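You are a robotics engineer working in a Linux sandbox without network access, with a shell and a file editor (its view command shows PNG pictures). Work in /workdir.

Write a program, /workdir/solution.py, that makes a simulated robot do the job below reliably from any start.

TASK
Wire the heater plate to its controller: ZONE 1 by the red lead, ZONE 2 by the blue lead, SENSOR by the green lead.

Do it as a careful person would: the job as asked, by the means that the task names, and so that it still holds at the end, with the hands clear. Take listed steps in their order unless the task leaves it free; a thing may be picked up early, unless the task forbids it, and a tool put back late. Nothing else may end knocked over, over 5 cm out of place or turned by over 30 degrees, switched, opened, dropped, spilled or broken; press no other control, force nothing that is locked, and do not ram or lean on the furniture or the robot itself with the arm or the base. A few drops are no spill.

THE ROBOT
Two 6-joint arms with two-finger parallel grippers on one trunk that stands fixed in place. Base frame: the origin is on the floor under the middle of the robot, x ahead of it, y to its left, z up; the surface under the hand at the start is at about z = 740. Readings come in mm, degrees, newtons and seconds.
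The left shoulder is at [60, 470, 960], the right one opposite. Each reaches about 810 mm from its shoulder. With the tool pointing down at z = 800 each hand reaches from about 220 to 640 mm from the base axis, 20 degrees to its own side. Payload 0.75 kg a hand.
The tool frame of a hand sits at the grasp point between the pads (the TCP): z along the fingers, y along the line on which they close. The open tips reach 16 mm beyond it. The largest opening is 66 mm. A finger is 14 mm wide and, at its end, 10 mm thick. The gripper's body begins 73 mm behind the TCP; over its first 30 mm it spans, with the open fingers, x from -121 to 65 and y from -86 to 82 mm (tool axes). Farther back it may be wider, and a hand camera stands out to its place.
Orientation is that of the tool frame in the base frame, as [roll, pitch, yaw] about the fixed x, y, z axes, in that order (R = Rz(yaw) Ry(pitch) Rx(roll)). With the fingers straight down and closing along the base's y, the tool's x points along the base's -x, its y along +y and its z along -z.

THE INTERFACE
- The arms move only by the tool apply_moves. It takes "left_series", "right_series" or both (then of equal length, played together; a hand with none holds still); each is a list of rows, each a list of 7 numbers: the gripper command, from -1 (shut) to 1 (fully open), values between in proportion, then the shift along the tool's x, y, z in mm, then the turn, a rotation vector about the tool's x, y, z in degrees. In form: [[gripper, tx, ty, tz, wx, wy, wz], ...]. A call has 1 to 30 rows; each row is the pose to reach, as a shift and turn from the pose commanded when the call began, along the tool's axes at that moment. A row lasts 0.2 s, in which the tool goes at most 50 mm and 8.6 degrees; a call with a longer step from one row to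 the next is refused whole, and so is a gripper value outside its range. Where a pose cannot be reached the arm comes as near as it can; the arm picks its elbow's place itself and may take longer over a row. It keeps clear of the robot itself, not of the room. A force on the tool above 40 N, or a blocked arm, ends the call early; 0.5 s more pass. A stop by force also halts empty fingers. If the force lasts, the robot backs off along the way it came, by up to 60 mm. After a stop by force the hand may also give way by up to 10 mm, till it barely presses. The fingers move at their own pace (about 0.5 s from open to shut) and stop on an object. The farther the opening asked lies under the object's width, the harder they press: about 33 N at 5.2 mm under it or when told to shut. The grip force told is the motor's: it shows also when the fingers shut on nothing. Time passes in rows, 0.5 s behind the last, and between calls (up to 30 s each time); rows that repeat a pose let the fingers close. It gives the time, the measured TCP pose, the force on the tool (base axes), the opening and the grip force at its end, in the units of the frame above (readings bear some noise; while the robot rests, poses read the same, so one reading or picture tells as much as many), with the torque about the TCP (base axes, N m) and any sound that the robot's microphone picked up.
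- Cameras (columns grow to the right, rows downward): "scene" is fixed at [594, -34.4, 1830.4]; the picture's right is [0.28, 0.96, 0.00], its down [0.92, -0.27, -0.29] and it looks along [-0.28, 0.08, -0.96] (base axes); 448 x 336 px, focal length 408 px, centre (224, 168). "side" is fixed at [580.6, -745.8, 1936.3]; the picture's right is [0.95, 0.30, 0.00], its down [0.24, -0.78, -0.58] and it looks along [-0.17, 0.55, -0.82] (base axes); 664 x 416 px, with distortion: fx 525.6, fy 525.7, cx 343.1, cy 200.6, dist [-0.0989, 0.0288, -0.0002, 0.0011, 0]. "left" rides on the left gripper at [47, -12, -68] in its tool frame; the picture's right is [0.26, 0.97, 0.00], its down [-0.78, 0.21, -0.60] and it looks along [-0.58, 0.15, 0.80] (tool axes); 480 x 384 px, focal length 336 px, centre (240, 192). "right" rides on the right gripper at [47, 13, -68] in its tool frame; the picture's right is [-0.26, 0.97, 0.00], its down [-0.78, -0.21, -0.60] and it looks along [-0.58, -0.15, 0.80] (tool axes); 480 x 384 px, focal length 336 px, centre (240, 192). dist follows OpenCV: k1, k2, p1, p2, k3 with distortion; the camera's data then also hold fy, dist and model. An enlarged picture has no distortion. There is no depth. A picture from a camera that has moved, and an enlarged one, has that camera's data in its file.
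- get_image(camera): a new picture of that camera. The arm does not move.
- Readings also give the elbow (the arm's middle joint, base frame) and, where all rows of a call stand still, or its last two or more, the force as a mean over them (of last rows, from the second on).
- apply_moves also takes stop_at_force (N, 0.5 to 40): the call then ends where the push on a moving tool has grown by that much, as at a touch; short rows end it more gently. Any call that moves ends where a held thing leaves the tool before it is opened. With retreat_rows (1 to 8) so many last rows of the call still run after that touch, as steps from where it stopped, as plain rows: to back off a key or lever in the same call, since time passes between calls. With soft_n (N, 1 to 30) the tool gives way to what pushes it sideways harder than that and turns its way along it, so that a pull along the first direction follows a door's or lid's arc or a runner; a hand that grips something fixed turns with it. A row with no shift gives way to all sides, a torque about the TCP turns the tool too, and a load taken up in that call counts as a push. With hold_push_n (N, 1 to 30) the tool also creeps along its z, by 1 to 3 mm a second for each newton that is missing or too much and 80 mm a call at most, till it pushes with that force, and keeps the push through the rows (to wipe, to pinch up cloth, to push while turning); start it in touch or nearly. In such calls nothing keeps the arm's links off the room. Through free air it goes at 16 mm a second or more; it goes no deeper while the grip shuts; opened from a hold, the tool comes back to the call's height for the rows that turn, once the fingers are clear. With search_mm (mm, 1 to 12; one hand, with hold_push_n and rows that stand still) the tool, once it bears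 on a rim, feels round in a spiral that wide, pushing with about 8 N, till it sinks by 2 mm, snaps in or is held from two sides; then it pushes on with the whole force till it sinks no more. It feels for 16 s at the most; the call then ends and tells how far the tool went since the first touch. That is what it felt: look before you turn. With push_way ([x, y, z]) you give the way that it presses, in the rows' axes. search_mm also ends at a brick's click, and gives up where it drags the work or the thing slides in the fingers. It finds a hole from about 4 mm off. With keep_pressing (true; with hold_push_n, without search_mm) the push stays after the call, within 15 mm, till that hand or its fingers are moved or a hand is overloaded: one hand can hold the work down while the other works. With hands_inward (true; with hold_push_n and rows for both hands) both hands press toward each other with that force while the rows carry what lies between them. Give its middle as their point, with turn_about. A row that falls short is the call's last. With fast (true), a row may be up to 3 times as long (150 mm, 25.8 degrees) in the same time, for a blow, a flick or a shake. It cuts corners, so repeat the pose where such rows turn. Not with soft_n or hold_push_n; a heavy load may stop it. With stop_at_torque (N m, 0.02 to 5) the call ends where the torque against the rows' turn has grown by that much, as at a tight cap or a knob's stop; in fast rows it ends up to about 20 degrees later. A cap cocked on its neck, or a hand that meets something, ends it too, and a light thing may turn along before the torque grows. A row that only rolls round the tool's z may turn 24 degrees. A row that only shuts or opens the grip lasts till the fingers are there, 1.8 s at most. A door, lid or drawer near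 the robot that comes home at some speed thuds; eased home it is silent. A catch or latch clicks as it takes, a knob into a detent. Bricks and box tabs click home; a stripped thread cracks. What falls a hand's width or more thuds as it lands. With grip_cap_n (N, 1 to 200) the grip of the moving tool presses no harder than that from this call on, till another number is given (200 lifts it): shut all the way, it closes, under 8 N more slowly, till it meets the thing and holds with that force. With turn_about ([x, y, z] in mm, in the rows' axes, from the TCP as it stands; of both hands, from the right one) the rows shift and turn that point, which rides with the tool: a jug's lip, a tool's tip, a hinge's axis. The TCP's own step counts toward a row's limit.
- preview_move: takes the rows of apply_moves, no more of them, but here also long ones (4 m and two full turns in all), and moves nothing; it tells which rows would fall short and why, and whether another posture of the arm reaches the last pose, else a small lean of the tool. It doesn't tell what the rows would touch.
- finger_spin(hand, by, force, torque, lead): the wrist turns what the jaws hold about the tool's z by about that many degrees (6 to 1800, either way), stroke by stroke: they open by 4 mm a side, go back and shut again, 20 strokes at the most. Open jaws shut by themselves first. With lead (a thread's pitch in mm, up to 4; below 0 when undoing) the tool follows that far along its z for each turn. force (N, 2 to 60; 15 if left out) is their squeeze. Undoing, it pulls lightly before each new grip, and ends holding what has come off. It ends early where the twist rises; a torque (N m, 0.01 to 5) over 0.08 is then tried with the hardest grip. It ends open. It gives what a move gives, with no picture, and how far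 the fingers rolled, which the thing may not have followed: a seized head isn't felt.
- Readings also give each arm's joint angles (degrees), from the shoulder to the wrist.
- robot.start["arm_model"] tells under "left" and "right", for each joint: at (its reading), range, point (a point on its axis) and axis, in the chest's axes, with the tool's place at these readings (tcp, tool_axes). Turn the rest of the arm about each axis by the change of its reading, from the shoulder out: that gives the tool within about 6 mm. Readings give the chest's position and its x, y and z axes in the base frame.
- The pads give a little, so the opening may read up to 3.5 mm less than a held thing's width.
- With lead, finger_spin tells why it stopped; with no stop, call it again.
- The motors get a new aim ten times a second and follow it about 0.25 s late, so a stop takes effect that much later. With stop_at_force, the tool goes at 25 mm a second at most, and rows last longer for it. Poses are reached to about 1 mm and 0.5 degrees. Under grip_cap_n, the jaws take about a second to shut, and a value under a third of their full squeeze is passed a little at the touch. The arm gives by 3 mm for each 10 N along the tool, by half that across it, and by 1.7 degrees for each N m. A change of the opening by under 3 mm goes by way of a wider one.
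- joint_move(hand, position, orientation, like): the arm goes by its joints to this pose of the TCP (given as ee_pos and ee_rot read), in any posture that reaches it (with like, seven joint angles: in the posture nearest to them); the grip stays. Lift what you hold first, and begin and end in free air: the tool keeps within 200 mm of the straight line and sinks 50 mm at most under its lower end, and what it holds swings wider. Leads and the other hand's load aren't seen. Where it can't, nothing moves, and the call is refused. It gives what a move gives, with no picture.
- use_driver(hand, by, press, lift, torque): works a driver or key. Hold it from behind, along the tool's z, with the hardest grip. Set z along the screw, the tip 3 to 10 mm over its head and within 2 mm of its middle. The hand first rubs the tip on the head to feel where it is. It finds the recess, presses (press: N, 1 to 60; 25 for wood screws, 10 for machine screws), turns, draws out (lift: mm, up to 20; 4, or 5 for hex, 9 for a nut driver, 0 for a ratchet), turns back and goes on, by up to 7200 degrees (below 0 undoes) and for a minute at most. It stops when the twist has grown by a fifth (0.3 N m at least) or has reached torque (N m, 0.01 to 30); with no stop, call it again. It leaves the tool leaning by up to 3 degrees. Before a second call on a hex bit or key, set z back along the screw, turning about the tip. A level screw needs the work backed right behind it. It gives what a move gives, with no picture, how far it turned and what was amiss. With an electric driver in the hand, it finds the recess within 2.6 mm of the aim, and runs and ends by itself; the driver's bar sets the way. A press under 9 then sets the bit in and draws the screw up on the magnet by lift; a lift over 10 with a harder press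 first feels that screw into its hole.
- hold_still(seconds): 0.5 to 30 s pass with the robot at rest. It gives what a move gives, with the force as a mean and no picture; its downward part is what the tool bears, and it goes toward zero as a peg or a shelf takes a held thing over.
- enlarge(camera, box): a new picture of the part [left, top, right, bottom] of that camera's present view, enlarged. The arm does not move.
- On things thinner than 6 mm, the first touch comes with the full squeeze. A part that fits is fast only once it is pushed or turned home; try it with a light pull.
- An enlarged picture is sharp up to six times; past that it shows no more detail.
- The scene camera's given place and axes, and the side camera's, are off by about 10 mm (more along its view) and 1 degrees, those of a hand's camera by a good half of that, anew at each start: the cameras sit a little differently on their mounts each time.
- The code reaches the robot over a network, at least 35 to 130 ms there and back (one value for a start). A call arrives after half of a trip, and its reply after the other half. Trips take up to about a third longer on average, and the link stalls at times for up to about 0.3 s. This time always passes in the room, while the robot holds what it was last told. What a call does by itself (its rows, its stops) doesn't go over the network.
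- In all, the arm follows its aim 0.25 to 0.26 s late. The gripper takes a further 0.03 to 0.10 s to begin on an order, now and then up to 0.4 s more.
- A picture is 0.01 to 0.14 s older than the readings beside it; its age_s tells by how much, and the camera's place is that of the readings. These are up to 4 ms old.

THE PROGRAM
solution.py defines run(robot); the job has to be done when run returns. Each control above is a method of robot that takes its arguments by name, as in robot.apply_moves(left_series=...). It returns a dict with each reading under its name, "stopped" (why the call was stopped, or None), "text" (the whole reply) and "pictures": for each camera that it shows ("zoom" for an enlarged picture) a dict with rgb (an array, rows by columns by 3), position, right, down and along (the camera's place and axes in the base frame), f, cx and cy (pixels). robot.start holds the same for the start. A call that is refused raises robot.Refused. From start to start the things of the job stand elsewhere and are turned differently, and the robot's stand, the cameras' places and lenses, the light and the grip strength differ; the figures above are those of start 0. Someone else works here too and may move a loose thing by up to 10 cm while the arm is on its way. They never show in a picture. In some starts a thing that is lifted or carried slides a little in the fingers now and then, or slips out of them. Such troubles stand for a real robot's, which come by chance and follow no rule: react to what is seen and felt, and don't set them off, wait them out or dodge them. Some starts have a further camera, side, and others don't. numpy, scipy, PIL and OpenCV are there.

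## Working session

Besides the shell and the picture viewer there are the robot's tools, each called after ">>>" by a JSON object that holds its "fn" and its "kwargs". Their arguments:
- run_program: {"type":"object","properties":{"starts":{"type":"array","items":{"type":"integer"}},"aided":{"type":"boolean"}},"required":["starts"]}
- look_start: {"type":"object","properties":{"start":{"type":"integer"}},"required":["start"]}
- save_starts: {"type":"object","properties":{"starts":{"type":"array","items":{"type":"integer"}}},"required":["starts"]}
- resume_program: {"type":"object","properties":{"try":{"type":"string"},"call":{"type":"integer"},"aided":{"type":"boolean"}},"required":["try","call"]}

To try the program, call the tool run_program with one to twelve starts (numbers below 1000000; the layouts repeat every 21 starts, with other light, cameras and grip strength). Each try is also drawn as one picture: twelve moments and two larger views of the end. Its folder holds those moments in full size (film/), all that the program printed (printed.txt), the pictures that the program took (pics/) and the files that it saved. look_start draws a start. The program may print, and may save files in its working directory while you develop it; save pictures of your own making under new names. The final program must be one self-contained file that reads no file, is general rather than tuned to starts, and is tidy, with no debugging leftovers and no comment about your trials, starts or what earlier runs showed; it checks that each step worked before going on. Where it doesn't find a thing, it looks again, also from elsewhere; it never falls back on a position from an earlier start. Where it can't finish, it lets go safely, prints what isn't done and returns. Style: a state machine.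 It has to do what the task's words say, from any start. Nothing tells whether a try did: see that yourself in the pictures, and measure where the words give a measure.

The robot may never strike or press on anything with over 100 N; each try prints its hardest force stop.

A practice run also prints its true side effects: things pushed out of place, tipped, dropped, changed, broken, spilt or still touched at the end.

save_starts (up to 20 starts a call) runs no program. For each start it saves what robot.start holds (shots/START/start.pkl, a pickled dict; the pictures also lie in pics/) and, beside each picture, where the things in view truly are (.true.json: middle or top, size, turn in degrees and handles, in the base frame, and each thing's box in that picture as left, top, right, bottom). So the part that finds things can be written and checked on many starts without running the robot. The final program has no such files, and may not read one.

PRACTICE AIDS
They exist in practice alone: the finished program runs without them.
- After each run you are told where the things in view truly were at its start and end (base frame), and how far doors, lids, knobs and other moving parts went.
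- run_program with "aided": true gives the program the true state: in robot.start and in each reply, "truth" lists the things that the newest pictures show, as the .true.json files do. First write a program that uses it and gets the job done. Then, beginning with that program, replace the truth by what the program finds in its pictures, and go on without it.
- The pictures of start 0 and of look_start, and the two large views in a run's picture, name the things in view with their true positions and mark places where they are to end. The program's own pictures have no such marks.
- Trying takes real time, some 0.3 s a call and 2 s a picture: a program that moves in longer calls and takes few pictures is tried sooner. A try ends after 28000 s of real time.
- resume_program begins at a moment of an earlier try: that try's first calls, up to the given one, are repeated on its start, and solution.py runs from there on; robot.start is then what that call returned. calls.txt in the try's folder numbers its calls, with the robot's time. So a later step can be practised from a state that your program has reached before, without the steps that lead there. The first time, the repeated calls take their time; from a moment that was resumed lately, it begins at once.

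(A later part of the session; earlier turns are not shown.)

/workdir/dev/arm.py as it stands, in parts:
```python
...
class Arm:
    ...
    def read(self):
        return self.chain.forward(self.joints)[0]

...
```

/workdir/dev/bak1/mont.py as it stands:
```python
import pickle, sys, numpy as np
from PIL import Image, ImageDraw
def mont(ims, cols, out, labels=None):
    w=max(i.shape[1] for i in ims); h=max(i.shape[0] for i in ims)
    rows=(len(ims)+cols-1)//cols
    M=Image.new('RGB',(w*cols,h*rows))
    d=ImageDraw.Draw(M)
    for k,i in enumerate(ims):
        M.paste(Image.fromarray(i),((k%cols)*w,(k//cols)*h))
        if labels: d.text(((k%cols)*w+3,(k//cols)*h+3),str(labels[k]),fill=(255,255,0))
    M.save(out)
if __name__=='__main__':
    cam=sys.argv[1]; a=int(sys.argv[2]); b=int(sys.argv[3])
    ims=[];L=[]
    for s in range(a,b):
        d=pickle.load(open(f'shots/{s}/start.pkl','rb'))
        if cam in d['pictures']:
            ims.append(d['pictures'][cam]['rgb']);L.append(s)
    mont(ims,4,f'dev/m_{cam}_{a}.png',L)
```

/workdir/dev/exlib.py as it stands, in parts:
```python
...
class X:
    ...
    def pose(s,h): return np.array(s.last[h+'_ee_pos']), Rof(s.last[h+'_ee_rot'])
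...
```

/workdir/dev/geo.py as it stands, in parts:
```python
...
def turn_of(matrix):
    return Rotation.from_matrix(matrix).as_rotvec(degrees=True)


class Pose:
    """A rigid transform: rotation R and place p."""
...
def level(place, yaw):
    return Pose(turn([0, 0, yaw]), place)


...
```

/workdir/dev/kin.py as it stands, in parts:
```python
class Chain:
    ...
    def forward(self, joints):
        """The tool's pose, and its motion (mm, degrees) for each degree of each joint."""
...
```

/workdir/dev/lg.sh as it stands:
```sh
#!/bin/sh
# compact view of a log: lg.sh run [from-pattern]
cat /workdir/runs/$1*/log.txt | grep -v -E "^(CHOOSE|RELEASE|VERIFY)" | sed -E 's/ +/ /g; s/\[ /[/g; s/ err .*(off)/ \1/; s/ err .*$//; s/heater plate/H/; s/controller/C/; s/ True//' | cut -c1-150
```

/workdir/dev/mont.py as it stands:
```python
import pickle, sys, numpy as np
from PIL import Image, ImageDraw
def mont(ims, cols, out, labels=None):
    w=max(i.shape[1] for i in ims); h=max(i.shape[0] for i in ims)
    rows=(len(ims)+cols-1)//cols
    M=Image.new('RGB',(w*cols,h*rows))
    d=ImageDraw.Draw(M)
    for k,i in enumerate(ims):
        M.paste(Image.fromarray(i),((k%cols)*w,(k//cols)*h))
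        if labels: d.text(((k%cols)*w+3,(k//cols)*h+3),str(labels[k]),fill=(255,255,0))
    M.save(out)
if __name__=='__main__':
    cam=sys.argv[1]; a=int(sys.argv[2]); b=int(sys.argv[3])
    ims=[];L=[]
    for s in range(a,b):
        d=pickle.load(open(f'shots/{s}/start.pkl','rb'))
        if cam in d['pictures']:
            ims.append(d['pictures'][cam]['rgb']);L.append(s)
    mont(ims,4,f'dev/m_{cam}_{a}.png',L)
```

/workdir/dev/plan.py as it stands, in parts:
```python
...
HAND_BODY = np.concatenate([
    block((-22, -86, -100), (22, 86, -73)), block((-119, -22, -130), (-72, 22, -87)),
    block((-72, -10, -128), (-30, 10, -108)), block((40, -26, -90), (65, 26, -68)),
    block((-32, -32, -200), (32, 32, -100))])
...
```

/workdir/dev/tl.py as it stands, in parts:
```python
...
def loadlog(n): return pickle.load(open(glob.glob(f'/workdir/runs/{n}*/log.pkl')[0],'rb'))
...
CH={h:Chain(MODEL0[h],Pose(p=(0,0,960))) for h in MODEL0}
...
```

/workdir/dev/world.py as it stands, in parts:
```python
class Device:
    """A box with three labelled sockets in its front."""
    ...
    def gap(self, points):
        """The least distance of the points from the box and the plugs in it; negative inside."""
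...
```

View /workdir/dev/v.png

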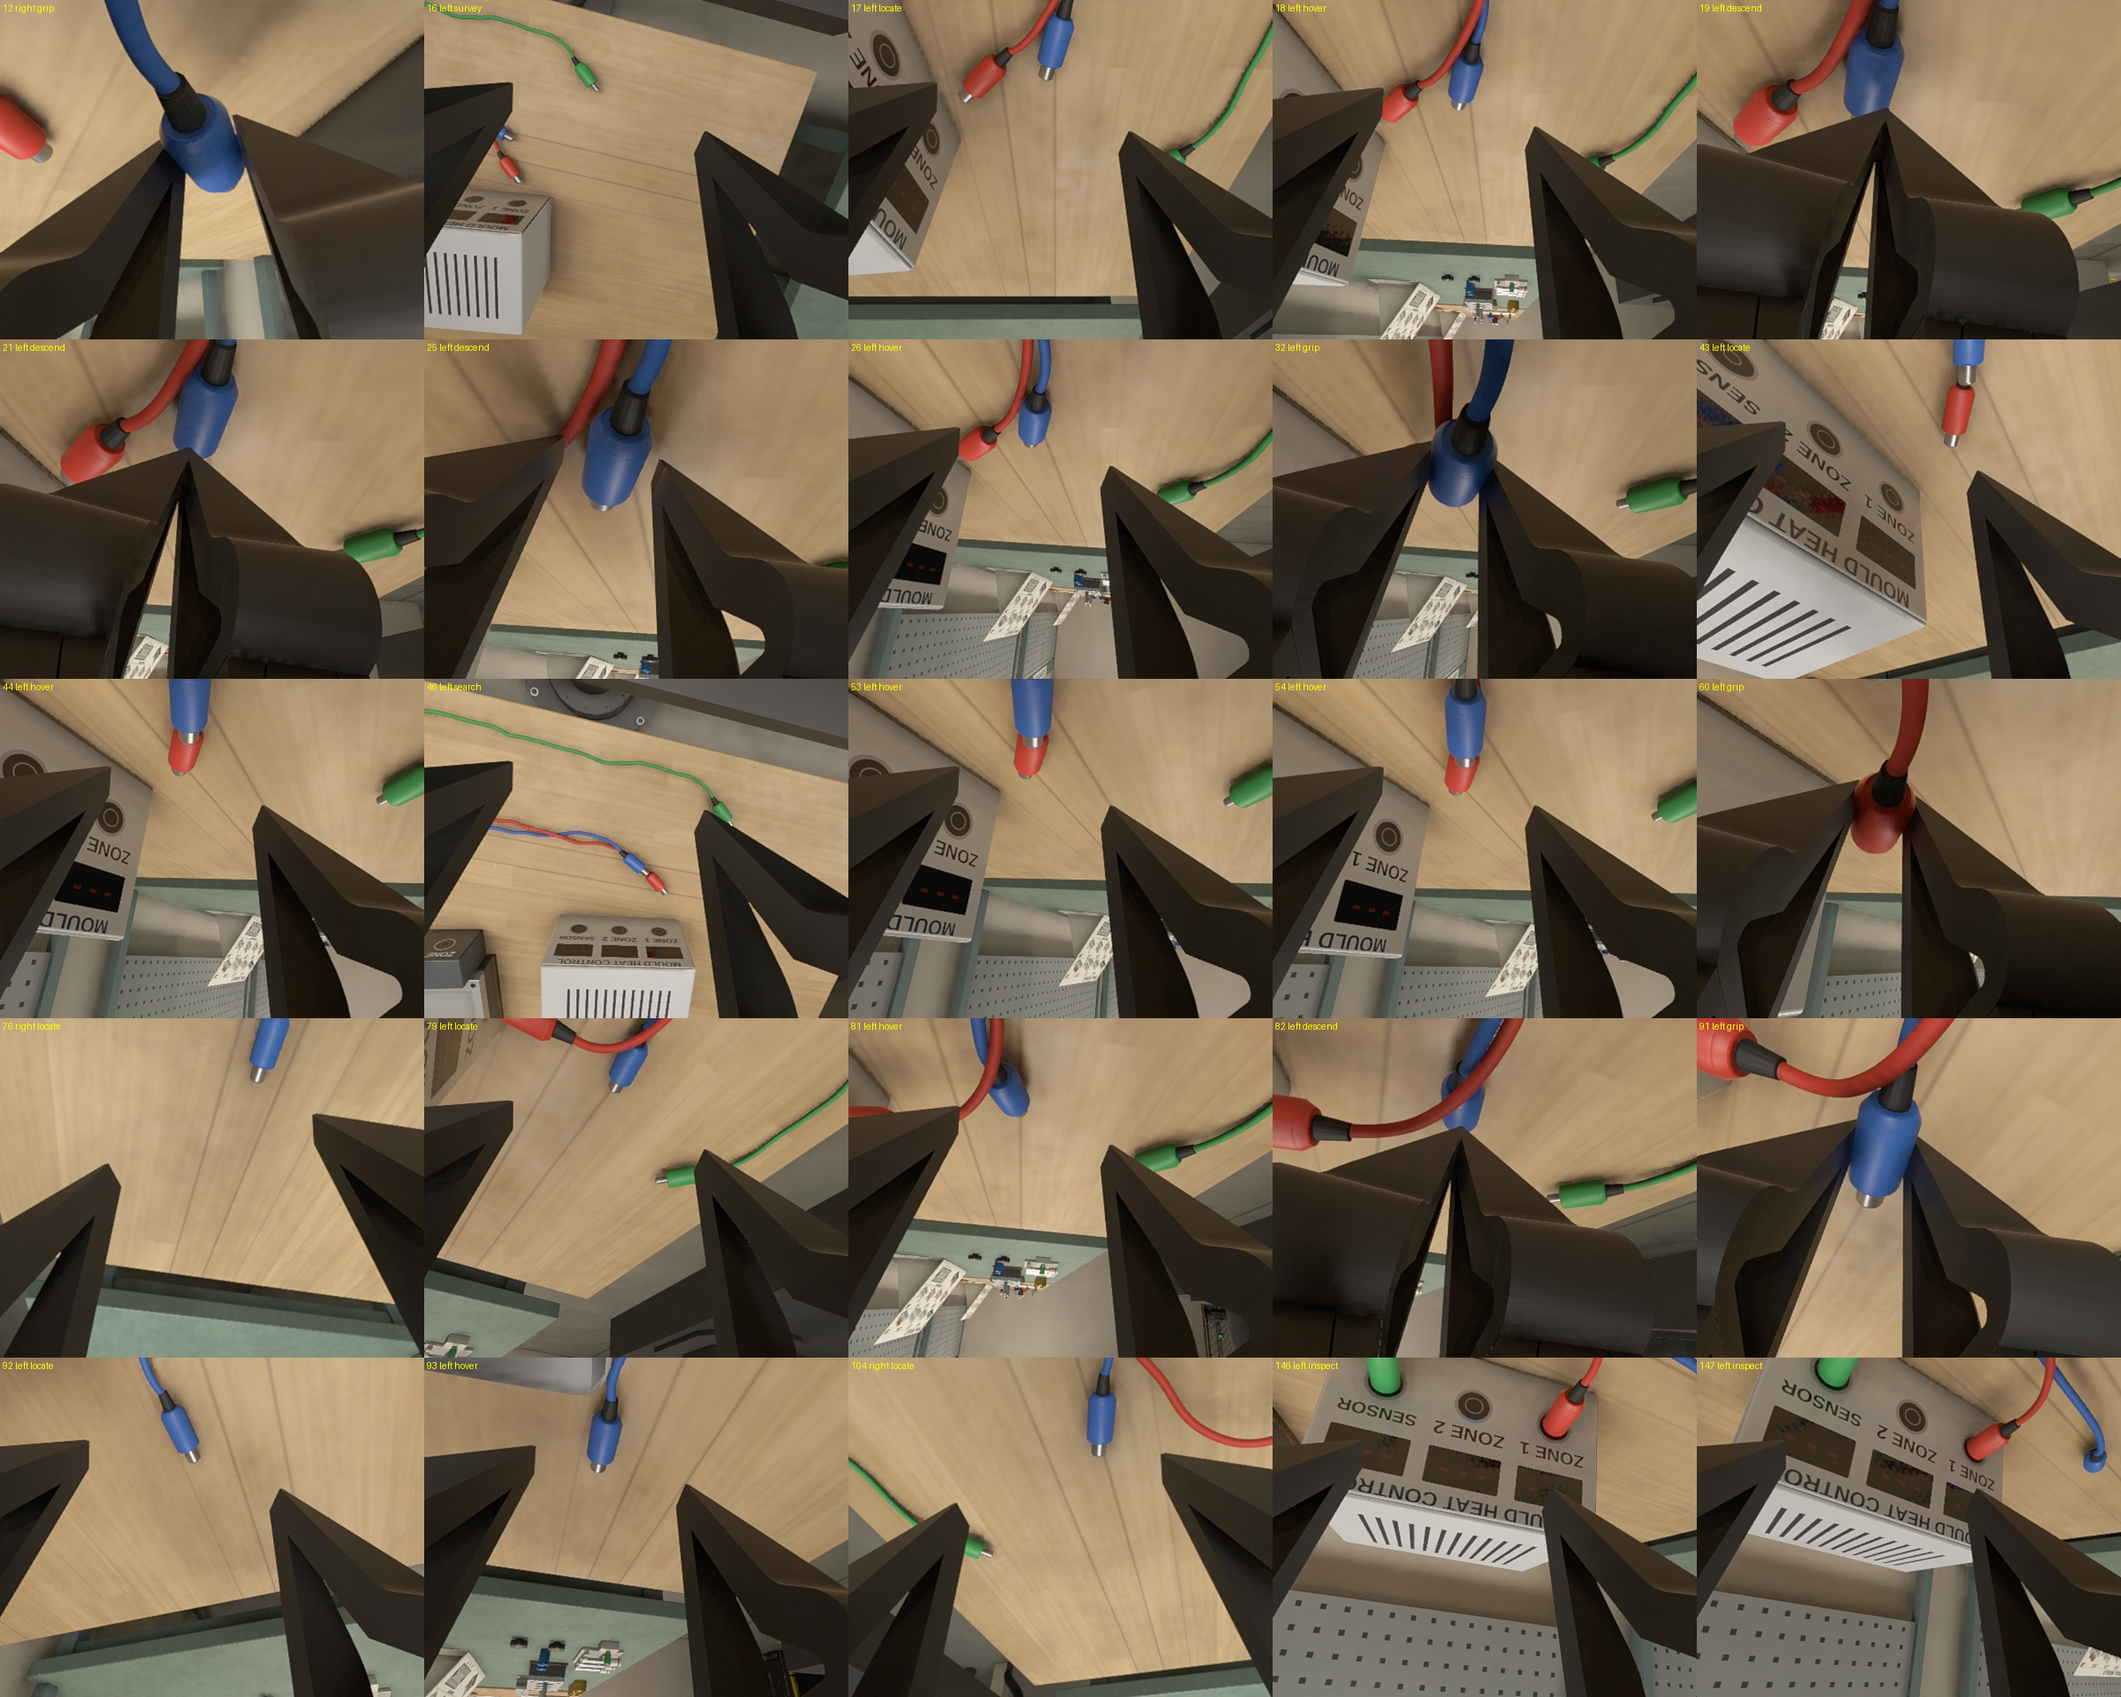

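```bash
cd /workdir/dev && ./lg.sh 017_start16 | awk '/#43 /{f=1} /#78 /{f=0} f' | grep -v -E "^PLAN|^LOCATE|^SURVEY|loose" | cut -c1-130 | head -100
```

```text
 #43 plug [442.8 -261.6 752.3] y-15.7 t2.0 miss [1.9 2.5 1.2] T[434. -270. 749.] y-21 t0
GRIP 200s call 129
 width 16.4
 #44 held False 0.1 [-2. 0. -1.4] [-0.4 0.6 0.1] q0.83 T[433. -274. 749.] y-23 t0
RECOVER 202s call 132 red H 
 heard None stopped in row 1 (right hand): the held thing left the tool; the commanded pose is now the
 !! Stopped stopped in row 1 (right hand): the held thing left the tool; the commanded pose is now the measured one
RECOVER 203s call 133 red H 
HOVER 210s call 139 right [22 0 0 0] None
 #46 plug [449.1 -263.6 754.5] y-18.5 t2.4 miss [-55.2 -9.5 78.4] T[433. -274. 749.] y-23 t0
DESCEND 214s call 142
 #47 plug [444.5 -266.5 752.6] y-18.0 t2.6 miss [-2.1 7. 42.9] T[433. -274. 749.] y-23 t0
 #48 plug [442.8 -265.4 753.3] y-17.7 t2.5 miss [0.1 -1.9 12.8] T[433. -274. 749.] y-23 t0
 #49 plug [441.8 -266.2 753.1] y-17.8 t2.0 miss [3.4 2.6 0.1] T[433. -274. 749.] y-23 t0
GRIP 220s call 149
 width 16.8
 #50 held 16.8 [-4.6 -0.1 -0.3] [0. 1. 0.8] q0.66 T[432. -273. 794.] y-22 t0
CARRY 222s call 152
 #51 held 16.8 [-4.6 -0.1 -0.5] [0. 1.8 0.4] q0.65 T[487. -276. 867.] y10 t1
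 #51 face 111/142 [538.8 -200.6 784.5] 9.9
ALIGN 225s call 154 0 D416 [29.5 18.5 105.6 -19. 34.7 27. ]
 #52 held 16.6 [-4.8 0. -0.2] [0. 1.1 0.7] q0.58 T[498. -283. 785.] y9 t1
 #52 face 44/49 [538.7 -199.8 784.5] 10.3 off [-21. -3.5 0.3]
 #53 held 16.6 [-4.9 -0. -0.2] [0. 1.4 0.5] q0.61 T[511. -277. 784.] y9 t1
 #53 face 51/52 [538.7 -200. 784.5] 10.3 off [-7.1 0.1 -0.2]
PUSH 231s call 158
 off [0.7 -0.3 0.2] F [-12.5 -4.3 3. ] 16.6 T[519. -276. 785.] y9 t1
 off [2.3 -0.1 -0.4] F [-16.4 -3.1 4.4] 16.6 T[521. -275. 785.] y9 t1
 off [4.5 -0.7 -0.2] F [-10.9 -0.2 3.5] 16.6 T[523. -275. 785.] y9 t1
 off [5. -0.9 -1. ] F [-21.9 -4.1 4. ] 16.6 T[524. -275. 785.] y9 t1
 off [6.6 -0.3 0. ] F [-19.7 -2.3 6.5] 16.6 T[525. -275. 785.] y9 t1
 off [7.3 -0.8 0.1] F [-26.2 -5. 3.5] 16.6 T[525. -275. 785.] y9 t1
 off [8.4 -0.7 -0.2] F [-24.6 -4.7 2.8] 16.6 T[527. -274. 785.] y9 t1
 off [9.6 -1. -0.6] F [-30. -3. 7.2] 16.6 T[528. -274. 785.] y9 t1
 heard None stopped in row 1 (right hand): the force on the tool passed its limit at 40 N (the reading
 off [9.5 -0.4 -0.1] F [-1.9 0.8 5.6] 16.6 T[528. -274. 785.] y9 t1
 off [9.4 -0.2 -0.2] F [-0.1 0.3 3.5] 16.6 T[528. -274. 785.] y9 t1
 off [-15.4 -1.5 -4.8] F [12.9 4.2 -5.7] 16.6 T[504. -280. 781.] y9 t0
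 #54 held 16.6 [-4.8 -0.1 -0.2] [0. 0.9 0.2] q0.69 T[504. -280. 781.] y9 t0
ALIGN 242s call 170 0 D420 [28.3 31.4 103.8 -25.4 25.4 33.1]
 #55 held 16.6 [-4.9 -0. -0.2] [0. 1.1 0.3] q0.61 T[514. -275. 788.] y9 t1
 #55 face 58/58 [538.5 -199.9 784.5] 10.3 off [-4. 1. 3.8]
 #56 held 16.6 [-5. -0. -0.1] [0. 1.2 0.2] q0.68 T[513. -277. 783.] y9 t1
 #56 face 46/46 [538.5 -200. 784.5] 10.3 off [-5.5 -0.5 -2. ]
 #57 held 16.6 [-4.9 -0. -0.1] [0. 1. 0.2] q0.61 T[514. -276. 785.] y9 t2
 #57 face 54/54 [538.5 -200.1 784.5] 10.2 off [-4.3 0.4 0.8]
PUSH 248s call 176
 off [2.1 -0.4 0. ] F [-14.3 -5.1 3.4] 16.6 T[520. -276. 785.] y9 t1
 off [2.8 -0.9 -0.3] F [-17.6 -4.1 2.9] 16.6 T[521. -275. 785.] y9 t1
 off [5.4 -1.1 -0.1] F [-18.7 -3.4 3.1] 16.6 T[523. -275. 785.] y9 t1
 off [6.4 -0.9 0.2] F [-22.7 -5.3 3.7] 16.6 T[524. -275. 785.] y9 t0
 off [7. -0.7 -0.4] F [-26.8 -5.4 5.6] 16.6 T[525. -275. 785.] y9 t0
 off [9.8 -1.1 -0.3] F [-27.7 -5.6 4.6] 16.6 T[528. -274. 785.] y9 t0
 off [10.3 -1.5 -0.3] F [-36.6 -7.4 8.6] 16.6 T[528. -274. 785.] y9 t0
 off [10. -0.8 -0.5] F [-31.9 -3. 8.7] 16.6 T[528. -274. 785.] y9 t0
 heard None stopped in row 1 (right hand): the force on the tool passed its limit at 40 N (the reading
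 off [10. -0.9 -0.3] F [-1.4 1.2 5.3] 16.6 T[528. -274. 785.] y9 t0
 off [9.3 -1.1 -0.8] F [0.2 1.3 2.6] 16.6 T[528. -274. 785.] y9 t0
 off [-15.5 -0.6 -4.6] F [12.4 3.5 -6.4] 16.6 T[503. -279. 781.] y9 t0
 #58 held 16.6 [-4.9 -0.1 -0.2] [0. 1. 0.] q0.68 T[503. -279. 781.] y9 t0
ALIGN 259s call 188 0 D423 [28.4 31.5 103.3 -24.2 26.3 32. ]
 #59 held 16.6 [-5. -0. -0.1] [0. 1.4 0.1] q0.60 T[514. -278. 787.] y9 t1
 #59 face 52/55 [538.5 -200.1 784.5] 10.2 off [-4.8 -1. 2.5]
 #60 held 16.7 [-5. -0.1 -0.1] [0. 1.1 0.1] q0.63 T[515. -277. 784.] y9 t1
 #60 face 50/52 [538.6 -200.1 784.5] 10.2 off [-3.6 -0.8 -0.5]
PUSH 263s call 192
 off [3.1 0.2 -0.1] F [-17.2 -4.3 3.6] 16.7 T[521. -275. 784.] y9 t1
 off [5.7 -0.1 -0.1] F [-19.6 -4.4 6.6] 16.7 T[524. -275. 784.] y9 t1
 off [6.8 0. 0.5] F [-21.3 -4.6 6.9] 16.9 T[524. -275. 784.] y9 t1
 off [7.2 -0.7 -1.2] F [-25.6 -5.9 6.8] 16.6 T[525. -274. 784.] y9 t3
 off [8.5 -0.2 -0.7] F [-23.8 -4.6 5.1] 16.6 T[526. -274. 784.] y9 t3
 off [10.2 -0.3 -0.7] F [-26.6 -3.7 9. ] 16.6 T[527. -274. 784.] y9 t3
 heard None stopped in row 1 (right hand): the force on the tool passed its limit at 40 N (the reading
 off [9.9 -0.6 -0.9] F [-2. 0.1 4.6] 16.6 T[527. -274. 784.] y9 t3
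 off [10.1 -0.4 -0. ] F [-0.6 1.3 3.9] 16.6 T[527. -274. 784.] y9 t3
 off [-15.7 -0.2 -3.8] F [13. 2.9 -5.9] 16.5 T[502. -279. 781.] y9 t2
 #61 held 16.5 [-5. -0.1 0.3] [0. -1.5 -0.3] q0.69 T[502. -279. 781.] y9 t2
ALIGN 272s call 202 0 D423 [28.5 31.4 103.5 -24.9 26.2 33. ]
 #62 held 16.5 [-5.1 -0.1 0.3] [0. -1. -0.4] q0.64 T[515. -276. 786.] y9 t2
 #62 face 53/53 [538.5 -200.1 784.5] 10.2 off [-2.5 0.5 2. ]
 #63 held 16.5 [-5.1 -0.1 0.3] [0. -1.4 -0.4] q0.62 T[511. -278. 784.] y10 t2
 #63 face 50/51 [538.3 -199.8 784.5] 10.5 off [-6.7 -0.9 -0.2]
PUSH 277s call 206
 off [1.4 -0.5 0.2] F [-13.5 -2.7 2.8] 16.5 T[519. -276. 784.] y10 t1
 off [3.5 -0.5 0.3] F [-18. -4. 4.6] 16.5 T[521. -276. 784.] y10 t1
 off [5.2 -0.6 0.1] F [-19.1 -2.7 3.6] 16.5 T[523. -275. 785.] y10 t1
 off [6.5 -0.1 0.7] F [-22.5 -2.9 4.8] 16.5 T[524. -275. 785.] y10 t1
 off [7.7 -0.9 0.2] F [-17.4 -1.4 6.4] 16.5 T[525. -275. 785.] y9 t1
 off [7.8 -1.1 0.3] F [-27.8 -3.9 5.5] 16.5 T[525. -275. 785.] y9 t1
 off [8.8 -0.8 0.4] F [-22.7 -2.9 4.5] 16.5 T[527. -275. 785.] y9 t1
 off [9.7 -0.2 -0.1] F [-23.8 -2.1 3.9] 16.5 T[528. -274. 785.] y9 t1
 off [10.4 -0.7 0.4] F [-35.4 -3.1 4.7] 16.5 T[528. -274. 785.] y10 t1
 off [10.3 -0.5 -0. ] F [-35.2 -1.4 6.8] 16.5 T[528. -274. 785.] y10 t1
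 heard None stopped in row 1 (right hand): the force on the tool passed its limit at 40 N (the reading
 off [9.8 -0.4 -0. ] F [-1.4 0.1 5.1] 16.5 T[528. -274. 785.] y9 t1
 off [9.8 -0.4 -0. ] F [-0. 0.9 3.4] 16.5 T[528. -274. 785.] y9 t1
 off [-15. -1.4 -5.3] F [13.6 3.2 -4.9] 16.5 T[503. -280. 779.] y9 t0
 #64 held 16.5 [-5. -0.1 0.3] [0. -1.7 -0.3] q0.70 T[503. -280. 779.] y9 t0
SET_DOWN 288s call 220
HOVER 300s call 227 right [22 0 0 0] None
```

```bash
cd /workdir/dev && cat > t24.py <<'E'
from tl import *
for f in ('arm','world','plan'): exec(compile(open(f'{f}.py').read(),f,'exec'))
L=loadlog('017_start4'); go=False
lay=pickle.load(open('lay.pkl','rb'))[4]
C=Device('c',None,(150,200,130)); C.pose=level(*lay['heat controller'][:2]); print(C.pose.p,C.pose.yaw)
for k,h,d in L:
    if k=='pic' and d['n']==93:
        go=True; T=Pose(*d['tool']); R=Pose(*d['read']); err=T.p-R.p; eR=R.R.T@T.R; B=Device('c',None,(150,200,130)); B.pose=Pose(*d['faces'][0]); print('belief',B.pose.p,B.pose.yaw,'err',err,turn_of(eR)); continue
    if go and k=='move':
        T=CH[h].forward(d['q'])[0]; print(d['state'],d['stopped'] and 'STOP',d['F'],T.p,d['ee'])
        T=Pose(T.R@eR,T.p+err); G=CH[h].forward(d['aims'][-1])[0]; G=Pose(G.R@eR,G.p+err)
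        for nm,P in (('at',T),('goal',G)):
            b=P(HAND_BODY); i=np.argmin([B.gap([p]) for p in b]); print('  ',nm,P.p,'gap belief %.0f true %.0f'%(B.gap(b),C.gap(b)),HAND_BODY[i])
    if go and k=='pic': break
E
python3 t24.py
```

```text
[505.73 179.56 784.  ] 8.0
belief [504.52 161.63 784.52] 5.842554430426008 err [ 0.37 -2.99 -3.15] [-0.36  3.36  1.51]
descend STOP [-7.8, 3.2, 1.5] [492.72 343.94 819.11] [493.6, 344.8, 818.6]
   at [493.09 340.96 815.96] gap belief -3 true -3 [ 65. -26. -68.]
   goal [484.13 374.7  773.14] gap belief 23 true 5 [ 65. -26. -90.]
recover None [-7.3, 2.8, -0.3] [493.12 343.61 819.73] [493.6, 344.9, 818.9]
   at [493.49 340.62 816.58] gap belief -3 true -3 [ 65. -26. -68.]
   goal [493.09 340.96 815.96] gap belief -3 true -3 [ 65. -26. -68.]
recover None [-0.6, 0.8, -6.3] [491.29 328.81 882.36] [489.6, 328.2, 881.5]
   at [491.66 325.82 879.21] gap belief 59 true 59 [ 65.    -8.67 -68.  ]
   goal [494.25 322.17 893.92] gap belief 75 true 76 [ 65.    -8.67 -68.  ]
locate None [14.2, -5.4, -2.4] [499.08 348.07 890.41] [500.2, 348.0, 890.0]
   at [499.44 345.09 887.26] gap belief 80 true 80 [ 65. -26. -68.]
   goal [499.33 343.35 893.77] gap belief 87 true 87 [ 65.     8.67 -68.  ]
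```

```bash
cd /workdir/dev && cat > pu.py <<'E'
import sys,glob,re
for f in sorted(sum([glob.glob(f'/workdir/runs/{a}*/log.txt') for a in sys.argv[1:]],[])):
    L=[re.sub(r' +',' ',l.rstrip()).replace('[ ','[').replace('heater plate','H').replace('controller','C') for l in open(f)]
    cur=None
    for l in L:
        if l.startswith('PLAN'): job=' '.join(l.split()[4:6])
        if l.startswith('HOVER'): g=' '.join(l.split()[4:6])
        if l.startswith('ALIGN'): roll=l.split()[4]
        if ' held ' in l: held=re.findall(r'\[[^\]]*\]',l)[:2]
        if l.startswith('PUSH'): cur=[];snap='';continue
        if cur is not None:
            if l.startswith(' off'):
                o,F=re.findall(r'\[([^\]]*)\]',l)[:2]; cur.append('%.0f/%.0f'%(float(o.split()[0]),-float(F.split()[0])))
            elif l.startswith(' heard'): cur.append('SNAP'*('snap' in l)+'F40'*('force' in l))
            elif l[0]!=' ' or '#' in l:
                print(f.split('/')[-2][2:],job,g,'r'+roll,*held,' '.join(cur)); cur=None
E
python3 pu.py 016 017 | sed 's/_start/_/; s/left \[/L/; s/right \[/R/' > pu.txt; grep -v SNAP pu.txt; echo; grep SNAP pu.txt | awk 'NR%3==0'
```

```text
7_12 blue H L45 r-14 [-4.5 0.2 0.4] [0. -1.6 -0.1] 2/19 5/20 7/28 10/26 11/33 F40 11/9 11/7
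7_12 green H R28 r35 [0.8 -0.2 1. ] [-0. -3.8 0. ] 1/18 1/22 1/24 3/-2 -19/-12
7_16 red H R22 r0 [-4.8 -0.1 -0.2] [0. 0.9 0.2] 1/12 2/16 4/11 5/22 7/20 7/26 8/25 10/30 F40 10/2 9/0 -15/-13
7_16 red H R22 r0 [-4.9 -0.1 -0.2] [0. 1. 0.] 2/14 3/18 5/19 6/23 7/27 10/28 10/37 10/32 F40 10/1 9/-0 -16/-12
7_16 red H R22 r0 [-5. -0.1 0.3] [0. -1.5 -0.3] 3/17 6/20 7/21 7/26 8/24 10/27 F40 10/2 10/1 -16/-13
7_16 red H R22 r0 [-5. -0.1 0.3] [0. -1.7 -0.3] 1/14 4/18 5/19 6/22 8/17 8/28 9/23 10/24 10/35 10/35 F40 10/1 10/0 -15/-14
7_16 blue H R28 r7 [-0.1 -0.2 1.6] [-0. 0. -0.1] -2/18 -1/19 -1/22 -1/6 -15/-12
7_3 blue H R34 r21 [-4.3 -0.3 -0.2] [0. 0.4 0.8] -1/20 -0/28 -0/30 -1/5 -15/-15
7_3 blue H R34 r21 [-4. -0.3 -0.3] [0. 0.1 0.7] -1/21 -0/24 -0/32 -0/-3 -16/-15
7_3 blue H R34 r21 [-4.4 -0.5 1. ] [0. -7.1 -0.2] 1/16 5/20 7/26 7/31 F40 8/0 8/-2 -17/-14

6_1 blue C L34 r-7 [-0.6 0. 0.4] [0. -0.5 -0.8] 0/13 3/15 5/18 6/23 6/20 9/22 SNAP 11/29 11/-0
6_1 green H R28 r14 [-1.9 -0.2 0.5] [0. -1.7 -0.1] 1/12 4/12 5/18 6/20 7/22 8/20 SNAP 11/25 12/-4
6_3 blue H R34 r21 [0.5 -0.2 0.2] [-0. -0.2 0.1] 0/26 3/19 6/24 9/25 SNAP 12/27 11/1
6_4 red H R34 r0 [-2.1 -0.2 1.8] [-0. -0.9 1. ] 2/14 5/15 6/21 8/23 9/18 SNAP 11/24 11/1
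6_4 green H R22 r21 [2.6 -0.3 1.6] [0. -2.5 -0.2] 1/16 4/20 6/22 7/26 8/26 SNAP 11/20 10/1
6_5 blue H L45 r0 [-6.3 0.2 -0.1] [0. 1.3 0.3] 2/20 3/20 4/26 6/22 8/28 SNAPF40 9/-1 9/-2
6_6 red C L22 r0 [-2.3 0.2 -0.7] [0. -0.5 -1.3] 2/14 5/16 6/20 7/23 7/23 9/22 SNAP 11/23 12/-5
6_6 blue C L34 r-14 [-3.1 0. -1.4] [-0. 1.2 -1.3] 2/15 5/15 6/21 8/20 SNAP 10/21 10/-2
6_7 red H R16 r14 [-1.2 -0.2 -1.9] [0. 0.6 0.4] 2/12 2/14 5/16 6/12 7/23 9/20 SNAP 12/24 11/-4
6_7 blue H R22 r28 [1.5 -0.5 -3. ] [0. -0.5 -0.1] 3/11 5/15 6/15 8/19 9/18 9/22 10/26 11/22 SNAP 13/24 13/-4
7_12 red C L22 r0 [-2.9 0.3 1.4] [-0. -2.2 0.6] 1/14 4/14 5/17 6/16 7/24 SNAP 9/18 10/4
7_12 green C L28 r-14 [-0.8 0.1 1.6] [0. -0.5 -0.3] 2/11 5/13 6/17 7/19 7/21 9/18 SNAP 11/24 12/0
7_16 red H R22 r0 [-2.5 -0.2 -2.4] [-0. 0.2 -0.3] 2/13 3/16 3/17 5/16 7/21 8/26 8/24 SNAP 10/23 10/-8
7_16 green H R22 r0 [-0.6 -0.3 1.7] [0. -0.8 -0.6] 3/16 6/18 7/23 7/26 7/22 8/27 8/25 8/28 10/32 SNAP 12/34 12/-8
7_17 red H R22 r0 [0.4 -0.4 0.4] [0. -0.5 -0.5] 2/12 2/14 4/18 6/16 6/22 SNAP 9/20 10/-4
7_17 green C L22 r-14 [-0.5 0.1 -0.8] [0. -0.2 -0.9] 1/16 2/19 4/19 4/21 6/26 SNAP 9/26 9/4
7_18 red H R28 r7 [1.8 -0.3 -1. ] [-0. -0.9 0.2] 3/14 4/14 7/19 8/20 8/23 10/15 SNAP 13/22 12/-1
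7_18 green C L22 r-14 [-0.3 -0. 1.4] [0. -1.3 -0.6] 1/19 4/14 6/25 6/29 7/18 8/24 SNAP 11/30 10/-6
7_20 red H R28 r7 [-0.9 -0.4 0.7] [-0. 0.3 -1. ] 2/9 4/12 6/12 6/14 7/17 8/18 SNAP 11/18 11/-0
7_20 green C L22 r-14 [1.7 0.1 1.7] [0. -1.8 -0.7] -0/21 2/17 6/20 7/25 7/27 8/24 SNAP 10/23 11/-6
7_3 red C L28 r0 [1.8 0.5 0.3] [-0. -0.1 0.3] 1/12 3/13 5/17 6/21 6/23 8/21 SNAP 11/21 11/1
7_3 green H R28 r21 [-0.8 -0.1 1.9] [-0. -2.2 1.1] 0/24 4/21 6/24 8/29 9/23 SNAP 11/29 11/-5
7_4 red C L22 r0 [4.2 0.3 -0.4] [-0. -1.3 0.7] 2/10 3/13 5/10 6/14 7/18 8/20 11/18 SNAP 12/22 12/-4
7_4 green H R22 r21 [-1. -0.2 -0.7] [-0. -0.1 1.1] 2/18 4/21 6/24 7/16 7/30 SNAP 10/26 9/-10
7_5 blue H L40 r0 [-1.8 0.2 0.4] [0. -0.8 -0.8] 2/20 4/25 6/25 8/26 9/31 10/30 SNAP 12/36 12/-7
7_5 green C L22 r-14 [0.5 0.1 1. ] [0. -1.3 -0.6] -0/11 2/12 4/10 5/16 6/18 7/21 9/20 SNAP 12/27 12/-3
```

```bash
cd /workdir/dev && ./lg.sh 017_start3 | awk '/#67 /{f=1} /#86 /{f=0} f' | cut -c1-130 | grep -v " held "; ./lg.sh 017_start12 | awk '/#94 /{f=1} /#100 /{f=0} f' | cut -c1-130| grep -v " held "; ./lg.sh 017_start16 | awk '/#88 /{f=1} /#95 /{f=0} f' | cut -c1-130| grep -v " held " | head -24
```

```text
CARRY 279s call 193
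 #68 face 213/223 [551.3 -53. 784.5] 15.1
ALIGN 282s call 195 21 D485 [48.3 34. 87.9 -19.1 17.6 52.7]
 #69 face 43/45 [551. -52.5 784.5] 15.6 off [-19.5 -4. -2.6]
 #70 face 26/44 [551.2 -52.9 784.5] 15.2 off [-6.1 0.5 -0.5]
PUSH 288s call 199
 off [-0.6 1.9 -1.6] F [-20.4 -11.6 5.9] 17.1 T[510. -12. 783.] y14 t0
 off [-0.4 1.5 -2.6] F [-28.5 -15.3 7.7] 17.1 T[510. -12. 783.] y14 t-1
 off [-0.3 2.1 -2. ] F [-29.6 -13.5 7.3] 17.1 T[510. -12. 783.] y14 t-1
 off [-0.8 2.9 -2.7] F [-5.4 -3.2 1.1] 17.1 T[510. -12. 783.] y13 t-1
 off [-15.4 2.2 -9.1] F [15.3 10.1 -6.9] 17.1 T[496. -16. 776.] y13 t-1
ALIGN 293s call 205 21 D515 [49.2 48.2 77.7 -20.3 15.2 54.2]
 #72 face 29/34 [551.3 -53. 784.5] 15.1 off [-3.6 -0.6 6.8]
 #73 face 37/45 [551.3 -53. 784.5] 15.1 off [-5.4 0.8 0.3]
PUSH 297s call 209
 off [-0.7 2.7 -1. ] F [-20.9 -11.9 5.2] 17.1 T[511. -13. 784.] y14 t0
 off [-0. 2.4 -1. ] F [-24.2 -13.5 7.8] 17.1 T[511. -13. 784.] y14 t0
 off [-0.4 2.7 -1.9] F [-32.5 -14.6 7.8] 17.1 T[511. -13. 784.] y14 t0
 off [-0.5 3.9 -1. ] F [3.3 1.7 0.1] 17.1 T[510. -12. 783.] y14 t0
 off [-16. 3.7 -8.2] F [14.6 11.5 -8.3] 17.1 T[496. -16. 777.] y14 t-1
ALIGN 302s call 215 21 D514 [49.3 47.9 78.5 -22.3 14.2 55.6]
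 #75 face 32/35 [551.3 -53. 784.5] 15.1 off [-4.6 0. 8. ]
 #76 face 43/47 [551.3 -53. 784.5] 15.1 off [-4.7 0.6 0.4]
PUSH 306s call 219
 off [1.2 -0.6 -0.2] F [-16.5 -11. 5.4] 17.1 T[513. -15. 784.] y13 t2
 off [4.8 -1.1 -0.6] F [-19.7 -12.4 5.4] 17.2 T[517. -14. 784.] y13 t2
 off [6.7 -1.3 -1.3] F [-26.2 -16.6 7.3] 16.8 T[518. -14. 783.] y14 t4
 off [7.2 -1.5 -2.7] F [-31.4 -17.7 8.9] 16.9 T[518. -13. 783.] y15 t5
 heard None stopped in row 1 (right hand): the force on the tool passed its limit at 40 N (the reading
 off [7.7 -0.9 -2.2] F [-0.1 0.2 3.3] 16.9 T[518. -13. 782.] y15 t6
 off [7.7 -1. -2.2] F [1.6 2. 3.2] 16.9 T[518. -13. 782.] y15 t6
 off [-16.8 -2.1 -11.8] F [14.5 10.3 -7.8] 16.9 T[497. -22. 774.] y15 t5
ALIGN 313s call 227 21 D513 [48.8 47.9 78.8 -20.4 14.6 54. ]
 #78 face False 19/46 [551.3 -53. 784.5] 15.1 off [-4.1 -0. 8.8]
 #79 face 26/43 [551.3 -53.1 784.5] 15.0 off [-4.3 2.7 0.2]
 #80 face 33/45 [551.3 -53. 784.5] 15.1 off [-6. 2.3 -0. ]
 #81 face 43/47 [551.3 -53. 784.5] 15.1 off [-5.1 0.3 1. ]
PUSH 323s call 235
 off [2.6 -0.7 -0.5] F [-19.8 -10.5 4.1] 16.9 T[514. -16. 785.] y15 t0
 off [5.7 -1. -0.3] F [-22.5 -11.6 4.7] 16.9 T[517. -16. 785.] y15 t0
 off [7.1 -1. -0.4] F [-26.8 -14. 7.4] 16.9 T[518. -15. 785.] y15 t0
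 off [7.8 -1. -0.7] F [-29.7 -15.1 8. ] 16.9 T[519. -15. 785.] y14 t0
 off [8.8 -1.2 -0.3] F [-27.7 -13.6 7.1] 16.9 T[520. -15. 785.] y15 t0
 off [10.8 -1.8 -1. ] F [-31.8 -13.2 6. ] 16.9 T[522. -15. 785.] y14 t0
 heard snap stopped in row 1 (right hand): the force on the tool passed its limit at 40 N (the reading
 off [11.3 -1.6 -1.1] F [4.9 2.5 4.4] 16.9 T[522. -14. 785.] y14 t-1
 off [11.5 -1.5 0. ] F [6.6 3. 3.5] 16.9 T[522. -14. 785.] y14 t-1
 #82 face 130/133 [551.3 -52.9 784.5] 15.1
 #82 socket blue [-1.3 -0. 0.5] q0.72 T[522. -14. 785.] y14 t-1
SURVEY 332s call 246
 #83 loose {'r': [(611, -163, 8)], 'b': [(580, -31, 9)], 'g': [(333, -267, -49)]}
 #84 loose {}
 #85 loose {'g': [(282, 320, 51)]}
 #94 plug [340.7 -199. 744.5] y-32.2 t-2.5 miss [-1.5 0.5 0.4] T[344. -200. 749.] y-33 t0
GRIP 373s call 282
 width 16.5
CARRY 376s call 285
 #96 face 143/148 [622.3 -28.1 784.5] -9.5
ALIGN 380s call 287 35 D495 [40.6 38.6 83.2 -15.7 13.3 75.9]
 #97 face 87/91 [622.3 -28.2 784.5] -9.5 off [-20.6 -0.9 -2.8]
 #98 face 92/97 [622.2 -28.6 784.5] -9.8 off [-6.4 1.1 -0.1]
 #99 face 93/98 [622.2 -28.6 784.5] -9.8 off [-5.6 1.1 1. ]
 #88 face 159/197 [538.8 -200.4 784.5] 9.8
ALIGN 377s call 292 7 D428 [42.7 23. 101.8 -25.4 32.2 48. ]
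 #89 face 43/47 [538.6 -200.1 784.5] 10.0 off [-17.9 -4.5 1.7]
 #90 face 39/46 [538.7 -200.2 784.5] 10.0 off [-4.1 0. -1.3]
 #91 face 48/50 [538.7 -200.2 784.5] 10.0 off [-4.7 0.2 -0.9]
PUSH 385s call 298
 off [-1.5 1.8 -3.6] F [-18. -8.4 4.7] 17.3 T[497. -152. 781.] y9 t0
 off [-1.2 2. -3.2] F [-18.8 -5.4 6.8] 17.3 T[497. -152. 781.] y9 t0
 off [-1.3 1.6 -3.5] F [-21.6 -4.4 5.4] 17.3 T[497. -152. 781.] y9 t0
 off [-1.3 2.4 -3.1] F [-6.5 -3.8 1.6] 17.3 T[497. -152. 781.] y9 t0
 off [-15.2 2.9 -9. ] F [11.6 6.8 -6.7] 17.3 T[483. -153. 776.] y9 t-1
ALIGN 390s call 304 7 D444 [42.2 36.6 97.4 -33.3 22.3 55.6]
 #93 face 47/51 [538.7 -200.2 784.5] 10.0 off [-4.4 0.5 5.1]
 #94 face 49/51 [538.6 -200.1 784.5] 10.0 off [-5.7 -1. 0. ]
PUSH 394s call 308
 off [1.1 0.1 -0.4] F [-14.6 -7.1 5.2] 17.3 T[500. -153. 784.] y9 t1
 off [3.3 0.1 0.1] F [-15.6 -7. 3.4] 17.3 T[502. -153. 784.] y9 t1
 off [3.9 -0.2 -0.8] F [-18. -6.6 3.8] 17.3 T[503. -153. 784.] y9 t1
 off [5.3 -0.4 0.1] F [-21.4 -6.9 3.7] 17.3 T[504. -153. 785.] y9 t1
 off [6.2 -0.5 -0.2] F [-20.6 -5. 4.9] 17.3 T[505. -153. 784.] y9 t1
 off [8.2 -0.7 0.2] F [-22.4 -6.7 2.9] 17.3 T[507. -152. 785.] y9 t1
 heard snap 
 off [10. 0.1 0. ] F [-21.2 -5.5 5.1] 17.3 T[509. -152. 784.] y9 t1
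 off [10.4 0.5 0.5] F [2.2 2.9 1.2] 17.3 T[509. -152. 784.] y9 t1
```

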